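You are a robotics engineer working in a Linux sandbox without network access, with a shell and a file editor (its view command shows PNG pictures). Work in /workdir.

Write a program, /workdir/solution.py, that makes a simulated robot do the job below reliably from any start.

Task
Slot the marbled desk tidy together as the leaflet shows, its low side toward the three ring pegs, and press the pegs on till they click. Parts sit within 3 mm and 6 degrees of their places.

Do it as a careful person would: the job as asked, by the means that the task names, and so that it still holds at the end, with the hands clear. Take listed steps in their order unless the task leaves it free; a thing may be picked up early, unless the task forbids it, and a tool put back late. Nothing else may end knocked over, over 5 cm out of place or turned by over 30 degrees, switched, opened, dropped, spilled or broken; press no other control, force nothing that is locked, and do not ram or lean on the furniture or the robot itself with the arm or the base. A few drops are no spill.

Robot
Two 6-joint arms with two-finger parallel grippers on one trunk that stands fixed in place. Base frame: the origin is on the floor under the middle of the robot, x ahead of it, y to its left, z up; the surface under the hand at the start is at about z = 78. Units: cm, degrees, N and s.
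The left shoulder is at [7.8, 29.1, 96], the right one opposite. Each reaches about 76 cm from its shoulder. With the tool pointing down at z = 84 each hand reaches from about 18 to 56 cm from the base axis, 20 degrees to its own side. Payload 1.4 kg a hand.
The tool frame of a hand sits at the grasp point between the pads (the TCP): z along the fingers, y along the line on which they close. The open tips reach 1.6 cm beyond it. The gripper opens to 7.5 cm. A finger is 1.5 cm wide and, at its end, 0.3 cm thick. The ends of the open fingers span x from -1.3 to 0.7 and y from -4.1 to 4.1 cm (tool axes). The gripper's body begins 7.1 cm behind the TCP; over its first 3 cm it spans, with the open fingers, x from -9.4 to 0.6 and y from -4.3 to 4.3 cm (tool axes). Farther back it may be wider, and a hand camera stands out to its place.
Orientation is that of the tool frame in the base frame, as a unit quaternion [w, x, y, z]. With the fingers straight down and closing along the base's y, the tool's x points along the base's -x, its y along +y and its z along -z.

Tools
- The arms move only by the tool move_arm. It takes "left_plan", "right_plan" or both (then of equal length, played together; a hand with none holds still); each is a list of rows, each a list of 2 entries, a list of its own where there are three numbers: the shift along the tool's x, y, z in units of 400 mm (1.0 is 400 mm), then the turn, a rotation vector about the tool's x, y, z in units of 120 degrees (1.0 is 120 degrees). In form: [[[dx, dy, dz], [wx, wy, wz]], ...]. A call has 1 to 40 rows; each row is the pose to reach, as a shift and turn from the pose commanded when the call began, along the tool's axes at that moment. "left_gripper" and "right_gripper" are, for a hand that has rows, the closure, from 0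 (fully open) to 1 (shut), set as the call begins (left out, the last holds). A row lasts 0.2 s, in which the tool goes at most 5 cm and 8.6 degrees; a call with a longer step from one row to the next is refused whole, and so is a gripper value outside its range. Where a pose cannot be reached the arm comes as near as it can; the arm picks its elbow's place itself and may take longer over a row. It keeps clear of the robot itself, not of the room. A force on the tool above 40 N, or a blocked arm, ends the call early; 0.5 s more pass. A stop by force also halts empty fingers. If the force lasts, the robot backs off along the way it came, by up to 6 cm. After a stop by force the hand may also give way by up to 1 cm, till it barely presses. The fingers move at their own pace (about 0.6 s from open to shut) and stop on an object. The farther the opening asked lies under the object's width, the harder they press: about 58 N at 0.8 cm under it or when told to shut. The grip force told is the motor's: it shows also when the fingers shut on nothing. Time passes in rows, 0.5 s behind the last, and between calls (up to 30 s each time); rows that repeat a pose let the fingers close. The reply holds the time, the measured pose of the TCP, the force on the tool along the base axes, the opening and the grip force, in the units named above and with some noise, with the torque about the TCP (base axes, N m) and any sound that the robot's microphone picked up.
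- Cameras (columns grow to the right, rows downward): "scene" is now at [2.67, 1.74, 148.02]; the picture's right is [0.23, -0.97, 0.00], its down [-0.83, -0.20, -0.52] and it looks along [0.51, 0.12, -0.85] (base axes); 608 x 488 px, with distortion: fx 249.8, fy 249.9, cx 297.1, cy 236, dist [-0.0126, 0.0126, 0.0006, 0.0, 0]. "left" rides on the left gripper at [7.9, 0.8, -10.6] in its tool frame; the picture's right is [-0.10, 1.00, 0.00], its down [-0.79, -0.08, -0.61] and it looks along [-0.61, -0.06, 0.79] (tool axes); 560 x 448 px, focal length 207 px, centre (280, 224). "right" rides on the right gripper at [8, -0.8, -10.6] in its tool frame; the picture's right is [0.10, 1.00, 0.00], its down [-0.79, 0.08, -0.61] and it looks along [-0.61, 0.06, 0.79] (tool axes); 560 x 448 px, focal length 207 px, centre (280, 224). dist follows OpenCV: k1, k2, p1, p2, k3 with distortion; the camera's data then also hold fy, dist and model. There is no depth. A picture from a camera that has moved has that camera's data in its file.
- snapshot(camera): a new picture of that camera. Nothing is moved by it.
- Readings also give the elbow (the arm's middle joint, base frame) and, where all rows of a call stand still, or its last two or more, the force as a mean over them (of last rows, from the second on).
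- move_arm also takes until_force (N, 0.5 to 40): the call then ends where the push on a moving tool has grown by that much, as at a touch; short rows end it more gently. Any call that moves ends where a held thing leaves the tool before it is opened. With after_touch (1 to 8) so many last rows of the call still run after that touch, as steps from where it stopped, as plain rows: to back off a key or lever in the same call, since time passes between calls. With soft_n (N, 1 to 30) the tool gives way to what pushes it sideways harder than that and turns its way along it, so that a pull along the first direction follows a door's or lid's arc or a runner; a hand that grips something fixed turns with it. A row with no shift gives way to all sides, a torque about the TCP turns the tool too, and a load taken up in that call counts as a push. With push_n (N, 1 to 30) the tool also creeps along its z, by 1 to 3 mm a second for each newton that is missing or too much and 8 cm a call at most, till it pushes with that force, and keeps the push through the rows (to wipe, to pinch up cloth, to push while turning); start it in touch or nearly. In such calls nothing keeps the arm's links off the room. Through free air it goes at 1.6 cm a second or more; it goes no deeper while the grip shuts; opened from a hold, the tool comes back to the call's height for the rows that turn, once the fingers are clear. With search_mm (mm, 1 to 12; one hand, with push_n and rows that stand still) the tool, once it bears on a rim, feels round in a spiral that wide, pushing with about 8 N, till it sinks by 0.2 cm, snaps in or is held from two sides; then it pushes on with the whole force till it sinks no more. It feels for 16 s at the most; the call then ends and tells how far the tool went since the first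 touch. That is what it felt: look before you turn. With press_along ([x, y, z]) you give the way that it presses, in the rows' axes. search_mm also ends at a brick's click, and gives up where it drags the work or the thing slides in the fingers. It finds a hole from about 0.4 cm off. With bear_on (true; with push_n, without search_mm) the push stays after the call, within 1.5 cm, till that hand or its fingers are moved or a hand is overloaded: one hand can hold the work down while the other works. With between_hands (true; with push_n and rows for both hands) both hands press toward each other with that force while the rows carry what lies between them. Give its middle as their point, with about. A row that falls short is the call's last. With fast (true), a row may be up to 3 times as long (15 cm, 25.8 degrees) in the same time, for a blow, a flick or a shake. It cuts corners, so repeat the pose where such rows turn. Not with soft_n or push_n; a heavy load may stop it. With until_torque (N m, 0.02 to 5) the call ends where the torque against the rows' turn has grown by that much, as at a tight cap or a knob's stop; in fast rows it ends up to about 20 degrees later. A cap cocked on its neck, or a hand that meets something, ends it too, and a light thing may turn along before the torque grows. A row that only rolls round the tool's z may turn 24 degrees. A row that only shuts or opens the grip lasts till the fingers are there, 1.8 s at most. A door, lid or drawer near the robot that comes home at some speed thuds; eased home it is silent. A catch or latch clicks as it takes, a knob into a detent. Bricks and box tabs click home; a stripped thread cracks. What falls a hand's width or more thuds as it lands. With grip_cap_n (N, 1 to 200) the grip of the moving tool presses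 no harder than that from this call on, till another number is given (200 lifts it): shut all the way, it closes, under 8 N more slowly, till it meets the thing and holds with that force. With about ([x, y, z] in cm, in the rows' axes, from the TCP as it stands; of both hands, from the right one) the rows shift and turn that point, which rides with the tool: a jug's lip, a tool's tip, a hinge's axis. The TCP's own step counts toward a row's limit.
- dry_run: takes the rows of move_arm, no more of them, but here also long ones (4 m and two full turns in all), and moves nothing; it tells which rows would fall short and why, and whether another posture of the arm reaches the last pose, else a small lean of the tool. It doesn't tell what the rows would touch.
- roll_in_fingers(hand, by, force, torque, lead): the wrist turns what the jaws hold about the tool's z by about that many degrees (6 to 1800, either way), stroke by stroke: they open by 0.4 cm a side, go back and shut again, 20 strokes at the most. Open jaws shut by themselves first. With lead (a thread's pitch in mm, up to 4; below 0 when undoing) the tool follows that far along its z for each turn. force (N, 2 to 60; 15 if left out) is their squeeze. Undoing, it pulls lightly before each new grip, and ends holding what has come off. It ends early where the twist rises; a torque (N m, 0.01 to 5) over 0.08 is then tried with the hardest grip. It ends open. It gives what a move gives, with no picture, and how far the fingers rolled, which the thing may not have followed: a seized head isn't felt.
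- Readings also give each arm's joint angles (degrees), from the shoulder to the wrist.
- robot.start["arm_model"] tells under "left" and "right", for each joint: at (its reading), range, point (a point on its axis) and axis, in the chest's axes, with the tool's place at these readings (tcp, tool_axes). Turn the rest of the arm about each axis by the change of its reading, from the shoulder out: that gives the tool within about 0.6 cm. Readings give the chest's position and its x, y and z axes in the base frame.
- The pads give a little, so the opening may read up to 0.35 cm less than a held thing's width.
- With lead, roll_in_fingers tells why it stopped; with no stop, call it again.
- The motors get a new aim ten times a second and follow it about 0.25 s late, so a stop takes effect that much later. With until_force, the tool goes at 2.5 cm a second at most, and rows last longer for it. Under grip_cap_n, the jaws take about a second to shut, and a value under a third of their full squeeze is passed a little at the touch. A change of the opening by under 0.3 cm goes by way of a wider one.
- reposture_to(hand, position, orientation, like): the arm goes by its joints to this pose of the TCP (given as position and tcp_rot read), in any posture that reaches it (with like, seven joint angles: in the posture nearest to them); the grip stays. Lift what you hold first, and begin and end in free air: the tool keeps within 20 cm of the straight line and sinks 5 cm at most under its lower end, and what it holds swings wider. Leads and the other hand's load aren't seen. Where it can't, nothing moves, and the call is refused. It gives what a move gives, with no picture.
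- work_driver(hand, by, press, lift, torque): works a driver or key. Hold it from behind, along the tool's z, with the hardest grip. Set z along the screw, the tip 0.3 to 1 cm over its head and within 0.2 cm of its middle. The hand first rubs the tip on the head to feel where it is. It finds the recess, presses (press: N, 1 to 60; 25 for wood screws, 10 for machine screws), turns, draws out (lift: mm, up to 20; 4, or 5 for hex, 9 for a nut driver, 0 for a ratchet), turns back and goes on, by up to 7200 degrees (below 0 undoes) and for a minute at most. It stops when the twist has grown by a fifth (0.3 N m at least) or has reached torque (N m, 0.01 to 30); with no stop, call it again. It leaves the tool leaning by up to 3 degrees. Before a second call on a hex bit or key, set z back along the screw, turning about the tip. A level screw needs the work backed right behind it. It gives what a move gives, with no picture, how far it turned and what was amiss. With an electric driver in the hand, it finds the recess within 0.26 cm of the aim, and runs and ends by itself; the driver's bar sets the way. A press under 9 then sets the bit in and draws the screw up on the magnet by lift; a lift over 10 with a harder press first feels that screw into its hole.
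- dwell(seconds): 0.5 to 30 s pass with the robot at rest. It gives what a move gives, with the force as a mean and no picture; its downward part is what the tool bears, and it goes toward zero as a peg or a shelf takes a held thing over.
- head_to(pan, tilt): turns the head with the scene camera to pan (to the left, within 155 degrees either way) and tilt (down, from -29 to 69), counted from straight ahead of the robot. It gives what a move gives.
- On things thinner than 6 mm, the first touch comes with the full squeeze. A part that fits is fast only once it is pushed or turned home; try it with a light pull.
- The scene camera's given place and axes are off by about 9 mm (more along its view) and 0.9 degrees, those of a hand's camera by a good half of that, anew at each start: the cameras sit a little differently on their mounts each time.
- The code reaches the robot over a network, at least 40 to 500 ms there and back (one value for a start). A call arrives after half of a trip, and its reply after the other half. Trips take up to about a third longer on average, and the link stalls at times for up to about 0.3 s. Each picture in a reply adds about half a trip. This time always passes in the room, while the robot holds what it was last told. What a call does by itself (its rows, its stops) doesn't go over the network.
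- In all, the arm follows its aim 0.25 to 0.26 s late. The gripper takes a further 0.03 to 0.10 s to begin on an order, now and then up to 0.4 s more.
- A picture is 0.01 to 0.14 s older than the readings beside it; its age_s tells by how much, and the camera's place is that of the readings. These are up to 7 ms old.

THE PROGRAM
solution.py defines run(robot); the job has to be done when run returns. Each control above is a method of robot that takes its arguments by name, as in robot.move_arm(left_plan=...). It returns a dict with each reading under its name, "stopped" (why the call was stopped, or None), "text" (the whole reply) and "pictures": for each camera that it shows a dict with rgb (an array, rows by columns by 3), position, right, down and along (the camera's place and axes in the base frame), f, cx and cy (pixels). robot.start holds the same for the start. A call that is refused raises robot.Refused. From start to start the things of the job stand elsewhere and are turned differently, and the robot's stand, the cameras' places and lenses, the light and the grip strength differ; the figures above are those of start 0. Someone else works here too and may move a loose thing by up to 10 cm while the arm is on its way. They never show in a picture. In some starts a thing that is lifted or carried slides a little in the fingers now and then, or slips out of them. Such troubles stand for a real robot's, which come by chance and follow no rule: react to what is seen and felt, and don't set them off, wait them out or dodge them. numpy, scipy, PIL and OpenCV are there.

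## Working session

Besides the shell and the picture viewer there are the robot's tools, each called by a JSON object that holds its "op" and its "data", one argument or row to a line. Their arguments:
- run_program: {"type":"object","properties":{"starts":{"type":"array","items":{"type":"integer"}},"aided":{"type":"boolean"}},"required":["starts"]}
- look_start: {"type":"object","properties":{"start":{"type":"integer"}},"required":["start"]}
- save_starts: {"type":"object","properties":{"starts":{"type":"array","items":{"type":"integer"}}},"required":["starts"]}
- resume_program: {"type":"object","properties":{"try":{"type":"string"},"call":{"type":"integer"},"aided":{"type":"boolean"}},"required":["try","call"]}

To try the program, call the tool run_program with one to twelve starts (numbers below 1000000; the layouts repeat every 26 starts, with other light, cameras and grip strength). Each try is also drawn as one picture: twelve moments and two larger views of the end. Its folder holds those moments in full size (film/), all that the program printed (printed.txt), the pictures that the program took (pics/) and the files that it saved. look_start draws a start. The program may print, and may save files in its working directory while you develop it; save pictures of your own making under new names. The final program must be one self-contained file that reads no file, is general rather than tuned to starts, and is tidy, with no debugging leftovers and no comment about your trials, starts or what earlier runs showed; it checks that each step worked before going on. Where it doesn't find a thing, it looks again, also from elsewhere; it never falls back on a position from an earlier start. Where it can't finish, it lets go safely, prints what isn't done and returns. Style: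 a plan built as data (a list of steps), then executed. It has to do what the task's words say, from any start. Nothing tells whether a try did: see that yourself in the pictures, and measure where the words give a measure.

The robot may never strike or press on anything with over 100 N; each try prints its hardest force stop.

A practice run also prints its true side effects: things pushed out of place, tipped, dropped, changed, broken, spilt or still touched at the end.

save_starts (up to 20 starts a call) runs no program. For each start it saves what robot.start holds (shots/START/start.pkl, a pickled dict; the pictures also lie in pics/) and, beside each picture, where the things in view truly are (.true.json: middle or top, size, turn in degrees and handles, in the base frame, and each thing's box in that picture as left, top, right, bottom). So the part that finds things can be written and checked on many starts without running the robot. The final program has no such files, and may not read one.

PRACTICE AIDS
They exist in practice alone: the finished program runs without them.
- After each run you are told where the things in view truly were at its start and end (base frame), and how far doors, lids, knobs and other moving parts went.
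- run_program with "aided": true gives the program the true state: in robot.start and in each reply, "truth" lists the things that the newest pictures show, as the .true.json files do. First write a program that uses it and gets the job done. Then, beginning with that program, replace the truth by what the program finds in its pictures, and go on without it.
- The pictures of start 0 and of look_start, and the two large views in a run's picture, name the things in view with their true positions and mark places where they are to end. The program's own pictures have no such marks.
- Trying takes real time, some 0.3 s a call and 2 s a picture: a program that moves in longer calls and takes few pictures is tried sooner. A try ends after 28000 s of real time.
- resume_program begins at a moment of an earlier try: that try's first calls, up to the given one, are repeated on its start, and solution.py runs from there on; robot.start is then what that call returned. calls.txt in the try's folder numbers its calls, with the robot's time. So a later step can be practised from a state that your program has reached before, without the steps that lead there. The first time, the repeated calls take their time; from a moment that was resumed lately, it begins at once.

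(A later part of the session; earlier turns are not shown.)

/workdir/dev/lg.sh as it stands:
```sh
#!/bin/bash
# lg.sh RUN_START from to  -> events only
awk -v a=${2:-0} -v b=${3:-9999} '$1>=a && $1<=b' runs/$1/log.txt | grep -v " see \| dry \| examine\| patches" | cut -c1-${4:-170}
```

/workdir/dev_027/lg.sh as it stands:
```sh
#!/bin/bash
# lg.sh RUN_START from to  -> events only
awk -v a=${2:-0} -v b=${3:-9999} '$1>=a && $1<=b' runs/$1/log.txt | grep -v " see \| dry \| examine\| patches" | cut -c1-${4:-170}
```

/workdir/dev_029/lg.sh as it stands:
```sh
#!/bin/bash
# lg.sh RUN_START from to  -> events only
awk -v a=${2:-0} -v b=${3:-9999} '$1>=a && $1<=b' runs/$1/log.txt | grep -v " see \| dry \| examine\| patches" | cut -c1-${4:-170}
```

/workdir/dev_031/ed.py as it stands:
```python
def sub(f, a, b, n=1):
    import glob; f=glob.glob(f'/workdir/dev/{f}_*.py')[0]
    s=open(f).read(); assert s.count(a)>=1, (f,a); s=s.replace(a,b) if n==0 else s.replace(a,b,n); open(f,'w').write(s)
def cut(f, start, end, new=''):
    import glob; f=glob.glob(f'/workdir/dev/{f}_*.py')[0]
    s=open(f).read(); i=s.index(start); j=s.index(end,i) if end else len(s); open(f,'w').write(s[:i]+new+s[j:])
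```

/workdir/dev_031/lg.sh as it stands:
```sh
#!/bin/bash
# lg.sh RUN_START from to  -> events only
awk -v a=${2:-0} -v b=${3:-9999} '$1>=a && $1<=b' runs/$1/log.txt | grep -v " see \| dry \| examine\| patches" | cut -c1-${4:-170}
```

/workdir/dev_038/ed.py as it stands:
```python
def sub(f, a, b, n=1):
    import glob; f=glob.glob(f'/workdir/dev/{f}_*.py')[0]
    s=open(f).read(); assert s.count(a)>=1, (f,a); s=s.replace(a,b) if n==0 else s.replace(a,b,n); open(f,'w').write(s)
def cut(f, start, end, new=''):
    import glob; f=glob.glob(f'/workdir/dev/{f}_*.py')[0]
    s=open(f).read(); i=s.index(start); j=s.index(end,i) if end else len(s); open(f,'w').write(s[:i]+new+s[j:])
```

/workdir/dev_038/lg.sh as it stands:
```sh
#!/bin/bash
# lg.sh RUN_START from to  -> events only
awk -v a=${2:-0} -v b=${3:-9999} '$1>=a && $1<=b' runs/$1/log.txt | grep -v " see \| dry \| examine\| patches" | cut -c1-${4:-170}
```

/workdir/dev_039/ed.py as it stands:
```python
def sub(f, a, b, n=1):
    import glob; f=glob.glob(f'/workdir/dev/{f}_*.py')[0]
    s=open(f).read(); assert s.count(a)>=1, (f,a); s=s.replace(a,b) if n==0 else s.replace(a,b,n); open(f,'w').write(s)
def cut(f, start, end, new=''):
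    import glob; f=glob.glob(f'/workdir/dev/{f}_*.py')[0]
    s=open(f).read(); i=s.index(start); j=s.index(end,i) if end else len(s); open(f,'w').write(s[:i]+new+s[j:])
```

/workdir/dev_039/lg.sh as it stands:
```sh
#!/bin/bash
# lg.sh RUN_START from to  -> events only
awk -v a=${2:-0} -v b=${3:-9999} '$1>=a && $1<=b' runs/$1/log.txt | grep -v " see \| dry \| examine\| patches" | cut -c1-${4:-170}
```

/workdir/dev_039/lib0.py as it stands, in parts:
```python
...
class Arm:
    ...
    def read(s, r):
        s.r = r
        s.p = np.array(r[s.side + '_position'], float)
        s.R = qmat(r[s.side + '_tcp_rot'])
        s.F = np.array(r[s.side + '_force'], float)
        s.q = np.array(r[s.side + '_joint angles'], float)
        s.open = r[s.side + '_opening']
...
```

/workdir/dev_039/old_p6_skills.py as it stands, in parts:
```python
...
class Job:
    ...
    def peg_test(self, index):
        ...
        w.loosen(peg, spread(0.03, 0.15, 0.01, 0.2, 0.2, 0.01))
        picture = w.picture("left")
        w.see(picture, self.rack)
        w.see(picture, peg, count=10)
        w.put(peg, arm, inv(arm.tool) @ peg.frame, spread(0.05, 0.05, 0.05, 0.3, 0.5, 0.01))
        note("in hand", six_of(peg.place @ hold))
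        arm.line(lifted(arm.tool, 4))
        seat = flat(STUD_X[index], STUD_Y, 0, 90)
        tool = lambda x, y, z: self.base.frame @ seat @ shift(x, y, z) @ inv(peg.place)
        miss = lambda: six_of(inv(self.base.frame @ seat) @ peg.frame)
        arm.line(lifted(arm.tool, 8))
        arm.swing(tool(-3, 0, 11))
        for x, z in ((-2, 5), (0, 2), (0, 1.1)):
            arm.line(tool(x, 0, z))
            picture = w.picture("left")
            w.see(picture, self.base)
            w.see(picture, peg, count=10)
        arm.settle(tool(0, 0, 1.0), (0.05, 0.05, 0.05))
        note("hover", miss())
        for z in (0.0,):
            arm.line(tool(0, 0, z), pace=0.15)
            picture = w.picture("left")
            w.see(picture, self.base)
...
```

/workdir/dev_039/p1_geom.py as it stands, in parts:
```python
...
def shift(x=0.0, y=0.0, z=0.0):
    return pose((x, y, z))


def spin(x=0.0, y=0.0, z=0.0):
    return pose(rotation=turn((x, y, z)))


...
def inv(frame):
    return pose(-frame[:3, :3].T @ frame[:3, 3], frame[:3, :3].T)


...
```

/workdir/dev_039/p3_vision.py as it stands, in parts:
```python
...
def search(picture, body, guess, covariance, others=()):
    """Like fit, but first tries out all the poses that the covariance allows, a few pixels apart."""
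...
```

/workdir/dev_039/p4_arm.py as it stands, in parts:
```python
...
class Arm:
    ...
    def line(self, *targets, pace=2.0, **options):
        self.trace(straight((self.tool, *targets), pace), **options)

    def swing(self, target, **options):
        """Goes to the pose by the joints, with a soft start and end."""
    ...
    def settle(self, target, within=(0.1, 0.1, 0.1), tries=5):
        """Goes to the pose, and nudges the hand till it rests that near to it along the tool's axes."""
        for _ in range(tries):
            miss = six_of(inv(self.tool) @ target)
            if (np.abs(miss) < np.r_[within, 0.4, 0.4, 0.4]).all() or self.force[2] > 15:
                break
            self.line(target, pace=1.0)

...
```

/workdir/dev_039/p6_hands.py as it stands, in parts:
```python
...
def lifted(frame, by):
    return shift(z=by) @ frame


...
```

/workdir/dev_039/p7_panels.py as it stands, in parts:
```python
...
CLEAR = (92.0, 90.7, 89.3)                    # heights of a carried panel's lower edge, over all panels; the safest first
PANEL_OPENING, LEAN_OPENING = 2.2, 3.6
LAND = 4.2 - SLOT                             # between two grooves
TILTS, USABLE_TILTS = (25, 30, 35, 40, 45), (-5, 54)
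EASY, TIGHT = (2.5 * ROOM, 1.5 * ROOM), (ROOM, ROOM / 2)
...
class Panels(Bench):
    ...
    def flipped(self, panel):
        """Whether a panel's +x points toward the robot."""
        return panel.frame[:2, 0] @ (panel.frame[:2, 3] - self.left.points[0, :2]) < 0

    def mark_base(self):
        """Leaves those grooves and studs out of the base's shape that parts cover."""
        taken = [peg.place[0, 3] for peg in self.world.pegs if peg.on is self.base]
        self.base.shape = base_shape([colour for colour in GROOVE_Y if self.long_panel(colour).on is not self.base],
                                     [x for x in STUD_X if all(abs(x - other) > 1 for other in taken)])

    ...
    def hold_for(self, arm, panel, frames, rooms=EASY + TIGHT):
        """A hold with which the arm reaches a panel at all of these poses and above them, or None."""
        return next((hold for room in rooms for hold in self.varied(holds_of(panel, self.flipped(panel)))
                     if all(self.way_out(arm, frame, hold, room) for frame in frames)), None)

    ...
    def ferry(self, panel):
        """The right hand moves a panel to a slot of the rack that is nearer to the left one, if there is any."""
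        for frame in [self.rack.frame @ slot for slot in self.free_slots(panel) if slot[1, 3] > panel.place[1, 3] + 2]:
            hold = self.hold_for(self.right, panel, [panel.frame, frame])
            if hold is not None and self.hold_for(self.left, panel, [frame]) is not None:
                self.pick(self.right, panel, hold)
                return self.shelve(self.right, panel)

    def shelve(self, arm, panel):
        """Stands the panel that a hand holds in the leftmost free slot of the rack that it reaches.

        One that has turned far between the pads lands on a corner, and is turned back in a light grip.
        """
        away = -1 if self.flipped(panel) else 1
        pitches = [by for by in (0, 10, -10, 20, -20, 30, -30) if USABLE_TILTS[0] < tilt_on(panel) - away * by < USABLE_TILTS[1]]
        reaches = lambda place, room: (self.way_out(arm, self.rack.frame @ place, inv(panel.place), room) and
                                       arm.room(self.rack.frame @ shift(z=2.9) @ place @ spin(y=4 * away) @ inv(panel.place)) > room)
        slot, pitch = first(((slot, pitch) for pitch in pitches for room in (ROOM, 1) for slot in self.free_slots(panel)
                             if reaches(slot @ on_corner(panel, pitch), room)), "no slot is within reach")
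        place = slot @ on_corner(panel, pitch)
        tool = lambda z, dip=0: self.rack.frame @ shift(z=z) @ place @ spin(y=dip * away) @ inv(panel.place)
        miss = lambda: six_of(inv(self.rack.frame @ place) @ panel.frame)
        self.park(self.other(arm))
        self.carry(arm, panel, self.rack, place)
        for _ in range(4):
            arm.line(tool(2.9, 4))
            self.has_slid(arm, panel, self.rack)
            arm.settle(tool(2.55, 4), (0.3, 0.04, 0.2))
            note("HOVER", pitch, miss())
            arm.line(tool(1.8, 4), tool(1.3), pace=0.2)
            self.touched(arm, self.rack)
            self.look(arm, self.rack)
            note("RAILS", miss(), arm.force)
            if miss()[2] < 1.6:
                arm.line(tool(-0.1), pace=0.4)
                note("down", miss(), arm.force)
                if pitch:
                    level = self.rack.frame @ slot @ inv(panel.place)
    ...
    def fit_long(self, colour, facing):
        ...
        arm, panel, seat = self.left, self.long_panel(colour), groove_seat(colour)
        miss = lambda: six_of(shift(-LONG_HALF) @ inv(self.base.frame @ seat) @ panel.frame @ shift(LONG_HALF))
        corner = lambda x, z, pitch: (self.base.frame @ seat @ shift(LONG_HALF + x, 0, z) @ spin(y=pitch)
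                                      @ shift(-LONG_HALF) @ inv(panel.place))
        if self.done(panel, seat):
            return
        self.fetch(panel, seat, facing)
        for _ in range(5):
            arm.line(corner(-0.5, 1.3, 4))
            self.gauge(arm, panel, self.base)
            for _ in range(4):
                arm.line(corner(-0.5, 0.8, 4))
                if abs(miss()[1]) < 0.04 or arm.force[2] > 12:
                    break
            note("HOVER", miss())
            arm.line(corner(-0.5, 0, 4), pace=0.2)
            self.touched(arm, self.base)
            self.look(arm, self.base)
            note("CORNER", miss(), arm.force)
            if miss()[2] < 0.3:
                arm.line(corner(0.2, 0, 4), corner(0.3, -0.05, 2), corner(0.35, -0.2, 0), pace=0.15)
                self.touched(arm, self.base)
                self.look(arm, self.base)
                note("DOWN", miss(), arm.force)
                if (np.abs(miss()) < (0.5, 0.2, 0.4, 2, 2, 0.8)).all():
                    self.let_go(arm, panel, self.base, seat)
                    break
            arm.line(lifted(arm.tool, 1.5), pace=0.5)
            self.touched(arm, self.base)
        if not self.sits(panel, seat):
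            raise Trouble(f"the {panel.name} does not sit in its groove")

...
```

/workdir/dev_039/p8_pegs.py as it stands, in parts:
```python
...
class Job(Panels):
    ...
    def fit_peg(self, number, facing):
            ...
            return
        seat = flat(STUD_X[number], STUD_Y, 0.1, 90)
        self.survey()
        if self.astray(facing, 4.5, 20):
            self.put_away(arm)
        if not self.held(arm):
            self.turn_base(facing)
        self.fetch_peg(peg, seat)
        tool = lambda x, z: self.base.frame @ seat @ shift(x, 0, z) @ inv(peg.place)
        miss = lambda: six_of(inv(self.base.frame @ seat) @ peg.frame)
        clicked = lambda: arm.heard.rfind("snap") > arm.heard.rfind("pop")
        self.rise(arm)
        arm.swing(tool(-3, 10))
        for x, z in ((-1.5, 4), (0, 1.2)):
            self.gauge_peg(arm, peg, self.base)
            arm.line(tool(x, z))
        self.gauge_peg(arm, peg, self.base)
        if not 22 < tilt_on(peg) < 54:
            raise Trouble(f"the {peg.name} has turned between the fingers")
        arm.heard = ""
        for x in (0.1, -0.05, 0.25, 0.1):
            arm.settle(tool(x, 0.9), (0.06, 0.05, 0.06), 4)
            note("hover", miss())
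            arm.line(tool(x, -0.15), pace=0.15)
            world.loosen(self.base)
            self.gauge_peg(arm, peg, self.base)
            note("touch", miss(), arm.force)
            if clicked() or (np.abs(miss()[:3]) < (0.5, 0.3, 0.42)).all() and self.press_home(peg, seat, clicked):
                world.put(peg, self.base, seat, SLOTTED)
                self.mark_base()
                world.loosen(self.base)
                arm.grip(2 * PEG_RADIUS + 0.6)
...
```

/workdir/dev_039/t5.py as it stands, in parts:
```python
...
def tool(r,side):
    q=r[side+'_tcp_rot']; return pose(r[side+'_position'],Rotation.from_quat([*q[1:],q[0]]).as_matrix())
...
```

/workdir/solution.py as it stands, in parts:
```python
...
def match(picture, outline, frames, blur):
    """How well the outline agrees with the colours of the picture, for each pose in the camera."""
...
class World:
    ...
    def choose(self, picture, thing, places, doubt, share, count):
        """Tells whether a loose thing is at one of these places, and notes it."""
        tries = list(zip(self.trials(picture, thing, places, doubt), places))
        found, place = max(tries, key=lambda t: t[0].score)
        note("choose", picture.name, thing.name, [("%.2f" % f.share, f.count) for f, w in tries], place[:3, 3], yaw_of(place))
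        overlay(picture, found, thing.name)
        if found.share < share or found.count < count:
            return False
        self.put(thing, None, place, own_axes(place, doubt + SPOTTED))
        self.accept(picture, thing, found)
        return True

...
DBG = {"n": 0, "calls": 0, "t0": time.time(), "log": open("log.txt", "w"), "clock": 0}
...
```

```bash
cd /workdir; dev/lg.sh 039_start168 49 150 160; grep -h "dry" runs/039_start*/log.txt | cut -c10- | sed 's/[0-9.]\+/N/g' | sort | uniq -c
```

```text
 49   85 HOVER [-0.43 -0.01  0.77  0.07  4.06 -0.23]
 51   87 CORNER [-0.49 -0.1   0.1   0.2   4.01 -0.31] [ 0.1 -0.1  1. ]
 53   92 DOWN [ 0.08  0.   -0.04 -0.35  0.32  0.29] [-0.1  2.2  6.9]
 59  100 INSPECT blue panel [ 0.    0.01 -0.07  0.17 -0.13  0.09]
 59  100 ===== 2 fit_long ['yellow', -135]
 69  126 gripped 0.42 54.1 [-1.7  0.3  0.2]
 80  142 firm 0.60
 81  145 HOVER 0 [ 0.03 -0.05  2.6  -0.41  4.19  0.14]
 83  148 RAILS [-0.05 -0.02  1.01  0.4   0.57 -0.5 ] [ 7.5  2.5 -0.8]
 84  151 down [ 0.01  0.02  0.1   0.1  -0.17 -0.06] [ 0.4 -0.9 -0.1]
 90  157 INSPECT yellow panel [-0.01  0.01  0.   -0.07 -0.09  0.05]
 90  157 TROUBLE the yellow panel is out of reach 
 98  175 gripped 0.42 54.0 [-3.2 -1.2 -0.4]
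109  190 firm 0.57
110  193 HOVER 0 [ 0.06 -0.03  2.48 -0.01  4.04  0.2 ]
112  196 RAILS [-0.24 -0.05  1.16  0.12  0.68 -0.05] [ 7.9  2.6 -0.9]
113  199 down [ 0.05 -0.02  0.04 -0.28 -0.1  -0.04] [-2.5  0.   2.1]
119  205 INSPECT yellow panel [ 0.04 -0.01  0.02 -0.13 -0.17  0.04]
119  205 TROUBLE the yellow panel is out of reach 
127  223 gripped 0.42 53.9 [-3.3 -1.3  0.4]
139  242 firm 0.61
142  248 HOVER 0 [-0.01  0.02  2.49  0.02  4.12  0.05]
144  251 RAILS [-0.1  -0.01  1.15  0.53  0.33 -0.11] [ 3.3  3.1 -1. ]
145  254 down [ 0.12 -0.12  0.15  0.23 -0.36 -0.05] [1.2 0.6 0.6]
    262 dry every row is in reach
      2 dry left hand would fall short: row N (row N: the arm would meet the robot's body; short by N
      2 dry left hand would fall short: row N, N (row N: the arm would meet the other arm; short by N
      2 dry left hand would fall short: row N, N, N (row N: the arm would meet the other arm; short by
      2 dry right hand would fall short: row N (row N: the arm would meet the robot's body; short by N
```

```bash
cd /workdir; dev/lg.sh 039_start173 650 738 150 | grep -v choose; echo; dev/lg.sh 039_start189 490 580 150 | grep -v choose; echo; dev/lg.sh 039_start190 285 360 150
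```

```text
656 1170 gripped 1.64 56.7 [ 2.1 -1.8  0.9]
668 1188 hover [ 0.03  0.07  0.86 -0.01  0.    0.1 ]
670 1190 touch [ 0.99  0.22  0.54  0.3  -1.53 -0.2 ] [-3.1  1.3  9.2]
675 1199 hover [ 0.   -0.04  0.93  0.06 -0.16 -0.12]
677 1202 touch [ 0.79  0.12  0.57  0.38 -1.6  -0.15] [-4.5  2.6 11.4]
681 1208 hover [0.22 0.06 0.91 0.18 0.11 0.07]
683 1210 touch [ 1.05  0.35  0.34  0.45 -1.51 -0.15] [-4.7  3.4 14. ]
688 1218 hover [ 0.07 -0.01  0.88 -0.13 -0.19 -0.09]
690 1220 touch [ 0.69  0.26  0.55  0.02 -1.3   0.35] [-8.8  5.9 15.1]
710 1257 TROUBLE the orange peg does not click 
721 1273 gripped 1.62 57.0 [ 0.  -0.1  0.6]
731 1293 hover [ 0.08  0.    0.86  0.01 -0.11  0.13]
732 1296    REPLY None ['heard: snap']
733 1296 touch [ 0.12 -0.01 -0.09 -0.34  0.19 -0.02] [-2.3  1.3  6.3]
736 1302 ===== 11 finish []
738 1311 real time 3085.7744891643524 cpu 208.307250364

500  765 hover [ 0.11  0.03  0.92  0.06 -0.3   0.09]
502  767 touch [ 0.25 -0.24  0.51 -0.13 -0.51  0.17] [-2.7  0.2 10.8]
508  774 hover [-0.04  0.06  0.93  0.14  0.01 -0.16]
510  776 touch [ 0.1  -0.01  0.43  0.44 -0.49  0.11] [-0.6  1.1  9.8]
515  783 hover [0.26 0.03 0.89 0.28 0.04 0.03]
517  785 touch [ 0.41 -0.03  0.5   0.29 -0.16  0.08] [-1.3  0.9  9.9]
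522  792 hover [ 0.15  0.01  0.87 -0.19  0.06  0.  ]
524  795 touch [ 0.17 -0.24  0.49 -0.29  0.01  0.03] [-3.9  0.9 10.5]
544  826 TROUBLE the orange peg does not click 
558  844 gripped 1.67 58.2 [-0.5  1.3 -0.2]
569  860 hover [ 0.12 -0.03  0.91  0.14  0.03  0.01]
571  863 touch [ 0.13 -0.01  0.36  0.3  -0.09  0.17] [-4.1  0.4 11.7]
572  868    REPLY None ['heard: snap']
572  868 pressed 10 [-3.   0.4 11.9]
575  872 ===== 9 fit_peg [1, -25]

287  470 gripped 0.42 57.2 [ 0.3 -0.4  1.3]
305  493 choose right base [('0.57', 188), ('0.19', 75), ('0.25', 94), ('0.16', 67), ('0.36', 126), ('0.29', 65)] [41.02 11.36 79.5 ] -146.32085356815
305  493 firm 0.86
305  493 down 7.2 [-0.15  0.11  7.08 -0.06  0.23 -0.04] [ 4.9 -1.3  1.3] 
308  498 firm 0.86
308  498 down 5.7 [-0.03  0.16  5.86  0.12 -0.31  0.01] [ 0.9 -0.6  1. ] 
311  502 firm 0.89
311  502 down 4.2 [ 0.24  0.21  5.41  0.41 -1.67 -0.32] [-7.1  5.5 21.8] 
311  502 TROUBLE the teal panel sticks on its way down 
316  509 choose right base [('0.70', 255), ('0.26', 107), ('0.31', 102), ('0.31', 121), ('0.17', 72), ('0.19', 49)] [41.12 11.25 79.5 ] -146.296991709
320  516 choose left base [('0.74', 333), ('0.32', 139), ('0.26', 123), ('0.19', 100), ('0.09', 44), ('0.19', 84)] [41.12 11.27 79.5 ] -146.3477518579
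321  516 choose right base [('0.70', 243), ('0.26', 100), ('0.23', 95), ('0.32', 84), ('0.69', 242), ('0.28', 105)] [41.1  11.27 79.5 ] -146.367084580
324  524 choose left base [('0.72', 339), ('0.30', 138), ('0.24', 125), ('0.18', 101), ('0.19', 92), ('0.72', 341)] [41.1   9.02 79.5 ] -146.379172095
325  524 choose right base [('0.69', 230), ('0.22', 87), ('0.17', 70), ('0.69', 229), ('0.33', 79), ('0.25', 95)] [41.12 11.35 79.5 ] -146.25193133679
325  524 firm 0.84
325  524 down 7.2 [-0.04  0.04  7.16  0.23 -0.13 -0.03] [ 0.  -0.2  0.3] 
327  533 choose left base [('0.73', 355), ('0.32', 154), ('0.26', 136), ('0.20', 110), ('0.08', 43), ('0.18', 89)] [41.09 11.31 79.5 ] -146.4288917194
328  533 choose right base [('0.69', 217), ('0.20', 84), ('0.25', 95), ('0.18', 69), ('0.25', 100), ('0.69', 218)] [43.31 12.76 79.5 ] -151.5469314694
328  533 firm 0.88
328  533 down 5.7 [-0.04  0.08  5.72  0.24  0.02 -0.13] [-2.3 -0.1  1.7] 
330  541 choose left base [('0.70', 355), ('0.29', 151), ('0.23', 123), ('0.19', 111), ('0.10', 19), ('0.09', 46)] [41.07 11.28 79.5 ] -146.5268905154
331  541 choose right base [('0.68', 210), ('0.19', 78), ('0.27', 101), ('0.19', 75), ('0.68', 210), ('0.69', 212)] [43.31 12.74 79.5 ] -151.390053992
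331  541 firm 0.73
331  541 down 4.2 [-0.04 -0.01  4.22 -0.32  0.43 -0.36] [0.6 0.2 0.5] 
333  549 choose left base [('0.73', 380), ('0.28', 151), ('0.27', 141), ('0.23', 133), ('0.04', 10), ('0.73', 380)] [41.07 11.24 79.5 ] -146.433390448
334  549 choose right base [('0.70', 213), ('0.20', 83), ('0.19', 80), ('0.38', 123), ('0.35', 78), ('0.27', 102)] [41.07 11.28 79.5 ] -146.3635092659
334  549 firm 0.76
334  549 down 3.0 [ 0.04  0.01  2.95 -0.14 -0.04 -0.04] [ 1.7 -0.8  0.6] 
334  549 lowest 0.25 24.43253659935295
336  557 choose left base [('0.73', 375), ('0.31', 168), ('0.23', 119), ('0.25', 136), ('0.21', 117), ('0.11', 56)] [41.06 11.24 79.5 ] -146.429999382
336  557 down 1.6 [-0.02  0.03  1.61  0.16 -0.26  0.06] [0.7 0.7 1. ]
338  563 choose left base [('0.67', 350), ('0.28', 151), ('0.23', 120), ('0.25', 133), ('0.11', 55), ('0.10', 48)] [41.05 11.21 79.5 ] -146.5064381066
338  563 down 0.25 [ 0.    0.04  0.44  0.07 -0.34 -0.23] [-3.5  2.7  5.2]
343  574 choose left base [('0.75', 353), ('0.31', 149), ('0.40', 196), ('0.75', 350), ('0.25', 113), ('0.13', 63)] [41.08 11.16 79.5 ] -146.265012606
344  574 choose right base [('0.61', 231), ('0.62', 234), ('0.18', 72), ('0.59', 224), ('0.23', 98), ('0.15', 58)] [38.1   9.04 79.5 ] -145.9233218515
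344  574 INSPECT teal panel [ 0.1  -0.03 -0.13 -0.26 -0.12  0.  ]
344  574 ===== 6 fit_cross [2, 6.6, -25]
353  596 gripped 0.42 57.3 [-1.6  2.5  0.2]
360  607 choose right base [('0.59', 158), ('0.22', 69), ('0.60', 158), ('0.59', 158), ('0.14', 56), ('0.22', 40)] [44.07 13.48 79.5 ] -146.1407402276
```

```bash
cd /workdir; cat > /tmp/s.py <<'E'
import glob,re,numpy as np
np.set_printoptions(precision=2,suppress=True,linewidth=200)
ok=[];bad=[]
for f in sorted(glob.glob('runs/03[1489]_start*/log.txt')):
    L=open(f).read().split('\n'); hov=None; k=0
    for i,l in enumerate(L):
        if 'gripped' in l: k=0; g=l
        m=re.search(r' hover \[(.*?)\]',l)
        if m: hov=np.array(m.group(1).split(),float)
        m=re.search(r' touch \[(.*?)\] \[(.*?)\]',l)
        if m:
            t=np.array(m.group(1).split(),float); k+=1
            good=any('pressed' in x or 'snap' in x for x in L[i-2:i+3])
            (ok if good else bad).append((f[5:17],k,hov[:3],t[:3],t[4]))
print(len(ok),len(bad), 'first-try ok',sum(o[1]==1 for o in ok))
T=np.array([o[3] for o in ok]); print(T.mean(0),T.std(0)); H=np.array([o[2] for o in ok if o[1]==1]); print(H.mean(0),H.std(0))
for b in bad: print(*b)
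print()
for o in ok:
    if o[1]>1: print(*o)
E
python3 /tmp/s.py
```

```text
71 80 first-try ok 62
[ 0.13 -0.01  0.16] [0.07 0.04 0.09]
[0.11 0.01 0.9 ] [0.05 0.04 0.05]
031_start134 1 [0.12 0.02 0.95] [-0.06 -0.05  0.02] -0.21
031_start138 1 [ 0.08 -0.05  0.83] [ 0.33 -0.01  0.58] -1.46
031_start141 1 [ 0.13 -0.04  0.85] [ 0.07 -0.01 -0.05] 0.3
031_start141 1 [ 0.15 -0.06  0.84] [ 0.14 -0.01 -0.07] 0.03
031_start141 1 [0.22 0.01 1.03] [ 0.21  0.   -0.04] -0.35
031_start146 1 [ 0.08 -0.03  0.9 ] [ 0.19 -0.03 -0.08] 0.31
031_start146 1 [0.13 0.   0.88] [ 0.12 -0.05  0.03] -0.04
031_start147 1 [ 0.17 -0.09  0.91] [ 0.05 -0.01  0.08] 0.14
031_start149 1 [ 0.11 -0.03  0.87] [ 0.11 -0.06  0.04] 0.2
031_start149 1 [ 0.11 -0.04  0.85] [ 0.15 -0.02  0.03] 0.08
031_start150 1 [ 0.1  -0.01  0.94] [ 0.13 -0.01 -0.02] 0.13
031_start150 1 [ 0.05 -0.04  0.86] [ 0.09 -0.02 -0.01] 0.02
031_start152 1 [0.09 0.   0.87] [ 0.19 -0.03 -0.01] -0.24
031_start153 1 [0.14 0.02 0.9 ] [-0.02 -0.01 -0.01] 0.34
031_start153 1 [ 0.2  -0.04  0.91] [0.56 0.17 0.64] -1.73
031_start153 2 [-0.05  0.07  0.87] [-0.14 -0.01  0.06] -0.23
034_start143 1 [ 0.13 -0.02  0.87] [-0.05 -0.04  0.04] 0.08
034_start155 1 [0.15 0.03 0.88] [ 0.24 -0.03 -0.17] 0.6
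034_start155 1 [ 0.1  -0.03  0.82] [ 0.2   0.02 -0.13] 0.38
034_start156 1 [0.03 0.03 0.91] [-0.01 -0.02  0.  ] 0.34
034_start157 1 [ 0.06 -0.01  0.92] [ 0.05 -0.05  0.05] 0.21
034_start157 1 [0.12 0.01 0.93] [ 0.01 -0.07  0.05] 0.33
034_start157 1 [ 0.14 -0.01  0.97] [-0.06 -0.05 -0.01] 0.08
034_start159 1 [ 0.07 -0.04  0.92] [ 0.13  0.01 -0.11] 0.48
034_start159 1 [0.16 0.05 0.9 ] [ 0.15  0.   -0.01] -0.04
034_start160 1 [ 0.15 -0.03  0.9 ] [ 0.08 -0.03 -0.08] 0.01
034_start160 1 [ 0.11 -0.02  0.9 ] [0.28 0.02 0.58] 1.22
034_start160 2 [-0.   -0.05  0.94] [-0.02 -0.01  0.04] -1.07
034_start160 1 [0.08 0.01 0.87] [ 0.04  0.   -0.09] 0.08
034_start161 1 [0.07 0.02 0.84] [ 0.16 -0.01 -0.03] -0.07
034_start161 1 [ 0.12 -0.02  0.85] [ 0.1  -0.05 -0.01] 0.49
034_start162 1 [ 0.04 -0.02  0.9 ] [ 0.24 -0.15  0.56] -0.62
034_start162 1 [ 0.16 -0.03  0.91] [-0.03 -0.   -0.02] -0.08
034_start163 1 [ 0.09 -0.02  0.87] [ 0.03 -0.05  0.01] 0.33
034_start164 1 [ 0.12 -0.04  0.88] [-0.   -0.02 -0.04] 0.59
034_start164 1 [0.16 0.05 0.92] [0.57 0.25 0.5 ] -1.35
034_start164 2 [-0.01 -0.02  0.88] [0.08 0.01 0.03] -0.22
034_start164 1 [ 0.11 -0.02  0.92] [ 0.14  0.01 -0.1 ] -0.25
038_start165 1 [ 0.12 -0.07  0.92] [ 0.13 -0.02 -0.  ] 0.04
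038_start166 1 [ 0.12 -0.03  0.9 ] [ 0.11 -0.04 -0.08] -0.18
038_start166 1 [ 0.08 -0.01  0.85] [ 0.18 -0.02 -0.07] 0.08
038_start166 1 [ 0.15 -0.03  0.87] [ 0.14 -0.04 -0.06] -0.26
038_start167 1 [0.14 0.05 0.93] [ 0.29  0.02 -0.07] 3.21
038_start171 1 [0.12 0.04 0.86] [ 0.8  -0.    0.08] 5.23
038_start171 2 [ 0.   -0.05  0.85] [0.13 0.18 0.62] -1.04
038_start171 3 [0.21 0.01 0.86] [0.61 0.06 0.62] -0.93
038_start171 4 [0.08 0.01 0.9 ] [0.43 0.03 0.59] -1.13
038_start171 1 [ 0.08 -0.04  0.87] [ 0.04 -0.04  0.06] 0.57
038_start172 1 [0.07 0.01 0.91] [ 0.34 -0.04  0.49] -0.44
038_start174 1 [0.11 0.05 0.87] [0.06 0.   0.  ] 0.43
038_start174 1 [0.1  0.04 0.97] [ 0.14 -0.02 -0.07] -0.27
038_start175 1 [0.17 0.08 0.96] [0.18 0.01 0.  ] -0.21
038_start175 1 [0.08 0.   0.84] [ 0.25  0.02 -0.04] -0.72
039_start168 1 [0.08 0.05 0.95] [ 0.04 -0.    0.02] 0.52
039_start170 1 [0.09 0.06 0.88] [ 0.11  0.01 -0.02] -0.21
039_start170 1 [ 0.1  -0.03  0.9 ] [-0.01  0.02 -0.05] 0.16
039_start173 1 [0.16 0.01 0.94] [ 0.23 -0.05 -0.01] -0.39
039_start173 1 [ 0.11 -0.05  0.87] [0.64 0.14 0.51] -0.99
039_start173 1 [0.03 0.07 0.86] [0.99 0.22 0.54] -1.53
039_start173 2 [ 0.   -0.04  0.93] [0.79 0.12 0.57] -1.6
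039_start173 3 [0.22 0.06 0.91] [1.05 0.35 0.34] -1.51
039_start173 4 [ 0.07 -0.01  0.88] [0.69 0.26 0.55] -1.3
039_start173 1 [0.08 0.   0.86] [ 0.12 -0.01 -0.09] 0.19
039_start182 1 [0.1  0.01 0.9 ] [ 0.33 -0.08  0.52] -0.24
039_start182 2 [-0.05 -0.03  0.86] [ 0.05 -0.02  0.02] 0.08
039_start184 1 [ 0.1  -0.03  0.95] [ 0.04 -0.19  0.5 ] -0.29
039_start184 2 [-0.12 -0.01  0.89] [-0.   -0.21  0.48] 0.55
039_start187 1 [ 0.12 -0.06  0.84] [ 0.14 -0.01 -0.07] -0.05
039_start187 1 [0.15 0.   0.89] [ 0.14 -0.04  0.03] 0.72
039_start188 1 [ 0.07 -0.02  0.89] [ 0.14  0.05 -0.02] 0.4
039_start189 1 [0.11 0.03 0.92] [ 0.25 -0.24  0.51] -0.51
039_start189 2 [-0.04  0.06  0.93] [ 0.1  -0.01  0.43] -0.49
039_start189 3 [0.26 0.03 0.89] [ 0.41 -0.03  0.5 ] -0.16
039_start189 4 [0.15 0.01 0.87] [ 0.17 -0.24  0.49] 0.01
039_start189 1 [0.13 0.03 0.94] [ 0.19 -0.16  0.49] -0.35
039_start189 1 [ 0.1  -0.06  0.89] [ 0.29 -0.27  0.51] -0.28
039_start190 1 [0.1  0.01 0.88] [ 0.23  0.03 -0.07] -0.34
039_start190 1 [ 0.11 -0.    0.88] [ 0.13  0.05 -0.06] -0.11
039_start201 1 [0.13 0.06 1.02] [-0.01 -0.01  0.01] -0.02
039_start201 1 [ 0.04 -0.05  0.9 ] [ 0.11 -0.01 -0.04] -0.1

031_start138 2 [-0.04  0.04  0.96] [ 0.12 -0.07  0.14] -0.15
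031_start138 3 [ 0.22 -0.04  0.96] [ 0.2  -0.09  0.01] 0.77
031_start138 4 [0.07 0.06 0.83] [ 0.21 -0.11  0.05] 0.68
034_start162 2 [-0.04 -0.01  0.91] [ 0.05 -0.02  0.37] -0.46
038_start172 2 [-0.02 -0.03  0.94] [0.14 0.02 0.22] -0.39
039_start173 2 [-0.09  0.03  0.84] [ 0.11 -0.02  0.15] -0.04
039_start184 3 [0.2  0.08 0.94] [0.11 0.03 0.24] 0.15
039_start189 2 [-0.1   0.08  0.9 ] [0.11 0.01 0.25] -0.7
039_start189 2 [-0.    0.02  0.89] [0.11 0.   0.22] -0.24
```

```bash
cd /workdir; cat > /tmp/e.py <<'E'
exec(open('dev/ed.py').read())
sub('p7','''PANEL_OPENING, LEAN_OPENING = 2.2, 3.6
''','''PANEL_OPENING, LEAN_OPENING = 2.2, 3.6
DIP = 4.0                                     # a panel enters a groove or the rack with its far corner first
''')
sub('p7','''            hold = self.hold_for(self.right, panel, [panel.frame, frame])
''','''            hold = self.hold_for(self.right, panel, [panel.frame, frame, frame @ spin(y=DIP * self.away(panel))])
''')
sub('p7','''    def mark_base(self):''','''    def away(self, panel):
        """The sign of a panel's x at its far end."""
        return -1 if self.flipped(panel) else 1

    def mark_base(self):''')
sub('p7','''        away = -1 if self.flipped(panel) else 1
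        pitches''','''        away = self.away(panel)
        pitches''')
sub('p7','place @ spin(y=4 * away) @ inv','place @ spin(y=DIP * away) @ inv')
sub('p7','tool(2.9, 4)','tool(2.9, DIP)'); sub('p7','tool(2.55, 4)','tool(2.55, DIP)'); sub('p7','tool(1.8, 4)','tool(1.8, DIP)')
sub('p7','corner(-0.5, 1.3, 4)','corner(-0.5, 1.3, DIP)'); sub('p7','corner(-0.5, 0.8, 4)','corner(-0.5, 0.8, DIP)'); sub('p7','corner(-0.5, 0, 4)','corner(-0.5, 0, DIP)')
sub('p7','corner(0.2, 0, 4), corner(0.3, -0.05, 2)','corner(0.2, 0, DIP), corner(0.3, -0.05, DIP / 2)')
sub('p8','''        tool = lambda x, z: self.base.frame @ seat @ shift(x, 0, z) @ inv(peg.place)
''','''        tool = lambda x, y, z: self.base.frame @ seat @ shift(x, y, z) @ inv(peg.place)
''')
sub('p8','arm.swing(tool(-3, 10))','arm.swing(tool(-3, 0, 10))')
sub('p8','''            arm.line(tool(x, z))
''','''            arm.line(tool(x, 0, z))
''')
sub('p8','''        arm.heard = ""
        for x in (0.1, -0.05, 0.25, 0.1):
            arm.settle(tool(x, 0.9), (0.06, 0.05, 0.06), 4)''','''        arm.heard, y = "", 0.0
        for x in (0.07, -0.07, 0.2, -0.2):
            arm.settle(tool(x, y, 0.9), (0.06, 0.05, 0.06), 4)''')
sub('p8','arm.line(tool(x, -0.15), pace=0.15)','arm.line(tool(x, y, -0.15), pace=0.15)')
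sub('p8','''            arm.line(lifted(arm.tool, 1.5), pace=0.5)
''','''            y = np.clip(y - 0.4 * (miss()[1] - y), -0.12, 0.12)      # a peg that misses slides farther off its stud
            arm.line(lifted(arm.tool, 1.5), pace=0.5)
''')
E
python3 /tmp/e.py; sed -n '1,/^class Fit/p' dev/p3_vision.py; cat build.sh
```

```text
# ---------------------------------------------------------------- fitting shapes to pictures

# Colour: hue, its tolerance, and the least saturation, after white balance.
COLOURS = {"teal": (172, 30, 0.30), "blue": (225, 18, 0.30), "pink": (332, 22, 0.25),
           "yellow": (57, 13, 0.32), "wood": (37, 14, 0.25), "orange": (19, 12, 0.5),
           "purple": (273, 30, 0.2), "brass": (44, 18, 0.35)}
KINDS = list(COLOURS) + ["white", "rim", "dark", "red"]
GAMMA = 2.6


class Picture:
    """One picture. The list whites gathers the colour cast that the same camera has shown so far."""

    def __init__(self, data, whites=None):
        self.f = np.array([data["f"], data.get("fy", data["f"])], float)
        self.centre = np.array([data["cx"], data["cy"]], float) - 0.5
        self.dist = np.asarray(data.get("dist", np.zeros(5)), float)
        u, _, v = np.linalg.svd(np.array([data["right"], data["down"], data["along"]], float).T)
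        self.camera = pose(data["position"], u @ v)
        rgb = np.asarray(data["rgb"], np.float32)
        few = rgb[::4, ::4].reshape(-1, 3)
        high, low = few.max(1), few.min(1)
        grey = few[(low > 0.65 * high) & (high > np.percentile(high, 50)) & (high < 250)]
        whites = [] if whites is None else whites
        whites.append(np.median(grey / grey.mean(1, keepdims=True), 0) if len(grey) > 100 else np.ones(3))
        self.rgb = (rgb / np.median(whites, 0)).astype(np.float32)
        self.light = (np.maximum(self.rgb, 1) / 255) ** GAMMA     # in which a blurred edge keeps its place
        self.hsv = cv2.cvtColor(cv2.GaussianBlur(self.rgb, (0, 0), 0.7) / 255, cv2.COLOR_RGB2HSV)
        self.clipped = np.clip((cv2.GaussianBlur(rgb.max(2), (0, 0), 0.7) - 225) / 20, 0, 1)
        self.free = np.ones(rgb.shape[:2], np.uint8)      # where the gripper hides nothing
        self.maps = {}

    def project(self, points):
        """Pixels of points that are given in the camera's axes."""
        xy = points[..., :2] / np.maximum(points[..., 2:], 0.5)
        if self.dist.any():
            k1, k2, p1, p2, k3 = self.dist
            xy = np.clip(xy, -2, 2)
            x, y = xy[..., 0], xy[..., 1]
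            r2 = x * x + y * y
            radial = 1 + r2 * (k1 + r2 * (k2 + r2 * k3))
            xy = np.stack([x * radial + 2 * p1 * x * y + p2 * (r2 + 2 * x * x),
                           y * radial + p1 * (r2 + 2 * y * y) + 2 * p2 * x * y], -1)
        return xy * self.f + self.centre

    def rays(self, pixels):
        matrix = np.array([[self.f[0], 0, self.centre[0]], [0, self.f[1], self.centre[1]], [0, 0, 1]])
        xy = cv2.undistortPoints(np.asarray(pixels, float).reshape(-1, 1, 2), matrix, self.dist)[:, 0]
        return np.c_[xy, np.ones(len(xy))] @ self.camera[:3, :3].T

    def on_level(self, pixels, z):
        rays, eye = self.rays(pixels), self.camera[:3, 3]
        return eye + rays * (z - eye[2]) / np.minimum(rays[:, 2:], -1e-3)

    def shows(self, pixels, margin=3):
        size = np.array(self.free.shape[::-1])
        inside = ((pixels >= margin) & (pixels <= size - 1 - margin)).all(-1)
        index = np.clip(np.rint(pixels), 0, size - 1).astype(int)
        return inside & (self.free[index[..., 1], index[..., 0]] > 0)

    def likeness(self, kind):
        """How much each pixel looks like that colour, from 0 to 1; for white, its lightness."""
        if kind not in self.maps:
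            hue, saturation, value = cv2.split(self.hsv)
            if kind in COLOURS:
                middle, tolerance, least = COLOURS[kind]
                drift = self.clipped * (60 + 120 * (middle // 120) - middle) * 0.6      # toward yellow, cyan or magenta
                like = np.clip(2.5 - 2 * np.abs(wrap(hue - middle - drift)) / (tolerance + np.abs(drift)), 0, 1)
                like *= np.clip((saturation - least * (1 - 0.4 * self.clipped)) / 0.15 + 0.7, 0, 1) * np.clip(value / 0.04 - 0.5, 0, 1)
            elif kind == "red":      # sets orange off from wood
                red, green, _ = cv2.split(cv2.GaussianBlur(self.rgb, (0, 0), 0.7) + 10)
                like = self.likeness("orange") + 2 * np.log(red / green).clip(0, 0.6)
            elif kind == "dark":
                like = -2.0 * np.log(np.clip(self.rgb.max(2), 60, 160))
            else:
                like = np.log(self.rgb.min(2) + 12) * (1.5 if kind == "white" else 6.0)
            self.maps[kind] = like.astype(np.float32)
        return self.maps[kind]


def read_at(image, pixels):
    xy = pixels.astype(np.float32)
    return cv2.remap(image, xy[..., 0], xy[..., 1], cv2.INTER_LINEAR, borderMode=cv2.BORDER_REPLICATE)


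def round_edges(foot, profile, colour, eye):
    """The outline of a turned body, as seen from the eye, in short edges."""
    angles = np.arange(24) * 15 * RAD
    ring = np.c_[np.cos(angles), np.sin(angles), np.zeros(24)]
    points = np.vstack([ring * radius + (0, 0, z) for radius, z in profile]) + foot
    ahead = unit(points.mean(0) - eye)
    side = unit(np.cross(ahead, (0.3, 0.5, 0.1)))
    seen = (points - eye) @ np.array([side, np.cross(ahead, side)]).T / ((points - eye) @ ahead)[:, None]
    hull = points[cv2.convexHull((seen * 1000).astype(np.float32), returnPoints=False).ravel()]
    edges = []
    for start, end in zip(hull, np.roll(hull, -1, 0)):
        outward = unit(np.cross(end - start, start - eye))
        outward *= np.sign(outward @ (start - points.mean(0)))
        edges.append((start, end, outward, outward, colour))
    return edges


def hidden(points, eye, parts):
    """Which of the points lie behind a block of the parts, each a (shape, pose)."""
    out = np.zeros(len(points), bool)
    for shape, frame in parts:
        if shape.blocks:
            planes, back = np.array(shape.blocks), inv(frame)
            start = apply(back, points)
            rate = np.einsum("bpk,nk->nbp", planes[..., :3], apply(back, eye) - start)
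            room = planes[..., 3] - np.einsum("bpk,nk->nbp", planes[..., :3], start)
            when = room / np.where(np.abs(rate) < 1e-9, 1e-9, rate)
            enter = np.where(rate < -1e-9, when, 0).max(2).clip(0)
            leave = np.where(rate >= -1e-9, when, 1).min(2).clip(None, 1)
            out |= (enter < leave).any(1)
    return out


class Outline:
    """Points on the visible outline of a body (a list of parts) with that pose in the camera."""

    def __init__(self, picture, body, frame, others=(), spacing=4.0, clip=True):
        eye = inv(frame)[:3, 3]
        rows = []
        for number, (shape, place) in enumerate(body):
            local_eye = apply(inv(place), eye)
            edges = shape.edges + [e for r in shape.rounds for e in round_edges(*r, local_eye)]
            if not edges:
                continue
            start, end, one, other = (np.array([e[i] for e in edges], float) for i in range(4))
            view = local_eye - start
            kinds = np.array([KINDS.index(e[4]) for e in edges])
            facing = (one * view).sum(1) > 0, (other * view).sum(1) > 0
            keep = (facing[0] != facing[1]) | (one == other).all(1)
            ends = apply(frame @ place, np.array([start, end]))
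            length = np.linalg.norm(np.diff(picture.project(ends), axis=0)[0], axis=1)
            count = np.where(keep & (length > 1.5), np.clip(np.rint(length / spacing), 1, 70), 0).astype(int)
            which = np.repeat(np.arange(len(edges)), count)
            part = (np.arange(len(which)) - np.repeat(np.cumsum(count) - count, count) + 0.5) / count[which]
            rotation = place[:3, :3].T
            rows.append(np.c_[apply(place, start[which] + part[:, None] * (end - start)[which]),
                              unit(end - start)[which] @ rotation, unit(one + other)[which] @ rotation,
                              kinds[which],
                              np.full(len(which), number), count[which]])
        rows = np.vstack(rows) if rows else np.zeros((0, 12))
        seen = apply(frame, rows[:, :3])
        keep = seen[:, 2] > 2
        if clip:
            keep &= picture.shows(picture.project(seen))
        rows = rows[keep]
        across = unit(np.cross(rows[:, 3:6], rows[:, :3] - eye))
        across *= np.sign((across * rows[:, 6:9]).sum(1, keepdims=True))
        keep = ~hidden(rows[:, :3] + 0.04 * across, eye, body)
        for side in (-0.15, 0.15):
            beside = apply(frame, rows[:, :3] + side * across)
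            keep &= ~hidden(beside - 0.45 * unit(beside), np.zeros(3), others)
        rows = rows[keep]
        self.points, self.along, self.across = rows[:, :3], rows[:, 3:6], across[keep]
        self.kind, self.part = rows[:, 9].astype(int), rows[:, 10].astype(int)
        self.weight = np.minimum(1, 12 / rows[:, 11]) ** 0.5      # a long edge shares its errors

    def in_picture(self, picture, frame):
        """Pixels, outward normals, and how the former move along the latter with a step of the body."""
        seen = apply(frame, self.points)
        pixels = picture.project(seen)
        tangent = unit(picture.project(seen + 0.01 * self.along @ frame[:3, :3].T) - pixels)
        normal = tangent[:, ::-1] * (1, -1)
        outward = picture.project(seen + 0.01 * self.across @ frame[:3, :3].T) - pixels
        normal *= np.where((normal * outward).sum(1, keepdims=True) < 0, -1, 1)
        gain = normal * picture.f / seen[:, 2:]
        gain = np.c_[gain, -(gain * seen[:, :2]).sum(1) / seen[:, 2]] @ frame[:3, :3]
        return pixels, normal, np.c_[gain, np.cross(self.points, gain) * RAD]


def edge_profiles(picture, outline, pixels, normal, reach):
    """Offsets along each normal, and how much the picture looks like that edge at each of them."""
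    offsets = np.arange(-reach - 2, reach + 2.01, 0.5)
    line = pixels[:, None] + offsets[:, None] * normal[:, None]
    tangent = (normal[:, ::-1] * (1, -1))[:, None]
    colour = sum(read_at(picture.light, line + t * tangent) for t in (-1, 0, 1)) / 3
    change = colour[:, 5:-3] - colour[:, 3:-5]
    slope = np.sqrt((change ** 2).mean(2))
    level = colour[:, 4:-4].mean(2)
    level = GAMMA * level * (1 + 0.1 * level ** (-1 / GAMMA))
    agree = np.zeros_like(slope)
    for kind in np.unique(outline.kind):
        rows = outline.kind == kind
        like = read_at(picture.likeness(KINDS[kind]), line[rows])
        agree[rows] = np.clip(like[:, :-8] - like[:, 8:], 0, 1)
        if KINDS[kind] in ("white", "rim"):
            slope[rows] = np.maximum(-change[rows].mean(2), 0)
    strength = slope / (slope + 0.04 * level) * (0.12 + 0.88 * agree) * picture.shows(line[:, 4:-4], 1)
    return offsets[4:-4], slope, strength


def edge_offsets(offsets, slope, strength, expected, sigma):
    """The likeliest edge near the expected offset, to a fraction of a pixel, and its strength."""
    peak = (slope[:, 1:-1] >= slope[:, :-2]) & (slope[:, 1:-1] > slope[:, 2:])
    near = np.exp(-0.5 * ((offsets[1:-1] - expected[:, None]) / sigma) ** 2)
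    best = (strength[:, 1:-1] * peak * near).argmax(1) + 1
    rows = np.arange(len(best))
    before, at, after = (slope[rows, best + i] for i in (-1, 0, 1))
    fraction = np.clip((before - after) / np.minimum(before - 2 * at + after, -1e-6) / 2, -0.5, 0.5)
    return offsets[best] + 0.5 * fraction, strength[rows, best] * peak[rows, best - 1]


class Fit:
#!/bin/bash
# build.sh [UPTO [statefile]]
cat dev/p[1-9]_*.py dev/hooks.py > solution.py
[ -n "$1" ] && echo "UPTO = $1" >> solution.py
[ -n "$2" ] && echo "RESUME = '$(base64 -w0 $2)'" >> solution.py
python3 -m py_compile solution.py && wc -l solution.py
```

```bash
cd /workdir; cat > dev/final.py <<'E'
import glob,re,ast,sys
parts=[open(f).read().strip('\n') for f in sorted(glob.glob('dev/p[1-9]_*.py'))]
text='\n\n\n'.join(parts)+'\n'
lines=[l for l in text.split('\n') if not re.match(r'\s*(if .*: )?(note|overlay)\(',l)]
text='\n'.join(lines)
assert not re.search(r'\b(note|overlay|traceback|DBG)\b',text.replace('notes it','')), re.findall(r'.*\b(?:note|overlay|traceback|DBG)\b.*',text)
tree=ast.parse(text)
names={}
for n in ast.walk(tree):
    if isinstance(n,ast.Name): names.setdefault(n.id,[]).append(type(n.ctx).__name__)
    if isinstance(n,ast.Attribute): names.setdefault('.'+n.attr,[]).append(type(n.ctx).__name__)
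print('never read:',[k for k,v in names.items() if 'Load' not in v and k!='_'])
print('never called:',[n.name for n in ast.walk(tree) if isinstance(n,(ast.FunctionDef,ast.ClassDef)) and n.name not in names and '.'+n.name not in names and not n.name.startswith('__')])
for f in ast.walk(tree):
    if isinstance(f,ast.FunctionDef):
        st={n.id for n in ast.walk(f) if isinstance(n,ast.Name) and isinstance(n.ctx,ast.Store)}|{a.arg for a in f.args.args}
        ld={n.id for n in ast.walk(f) if isinstance(n,ast.Name) and isinstance(n.ctx,ast.Load)}
        if st-ld-{'_','self'}: print('unused in',f.name,st-ld-{'_','self'})
print('long lines:',sum(len(l)>120 for l in lines), 'max',max(map(len,lines)), 'total',len(lines))
open(sys.argv[1] if len(sys.argv)>1 else 'solution.py','w').write(text)
E
python3 dev/final.py /tmp/final.py; awk 'length>125{print FILENAME":"FNR": "length}' dev/p[1-9]_*.py | wc -l;  awk 'length>125' /tmp/final.py
```

```text
23Traceback (most recent call last):
  File "/workdir/dev/final.py", line 7, in <module>
    tree=ast.parse(text)
    return compile(source, filename, mode, flags,
                   _feature_version=feature_version, optimize=optimize)
  File "<unknown>", line 1144
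    def look(self, arm, thing):
IndentationError: expected an indented block after 'if' statement on line 1142
awk: fatal: cannot open file `/tmp/final.py' for reading: No such file or directory
```

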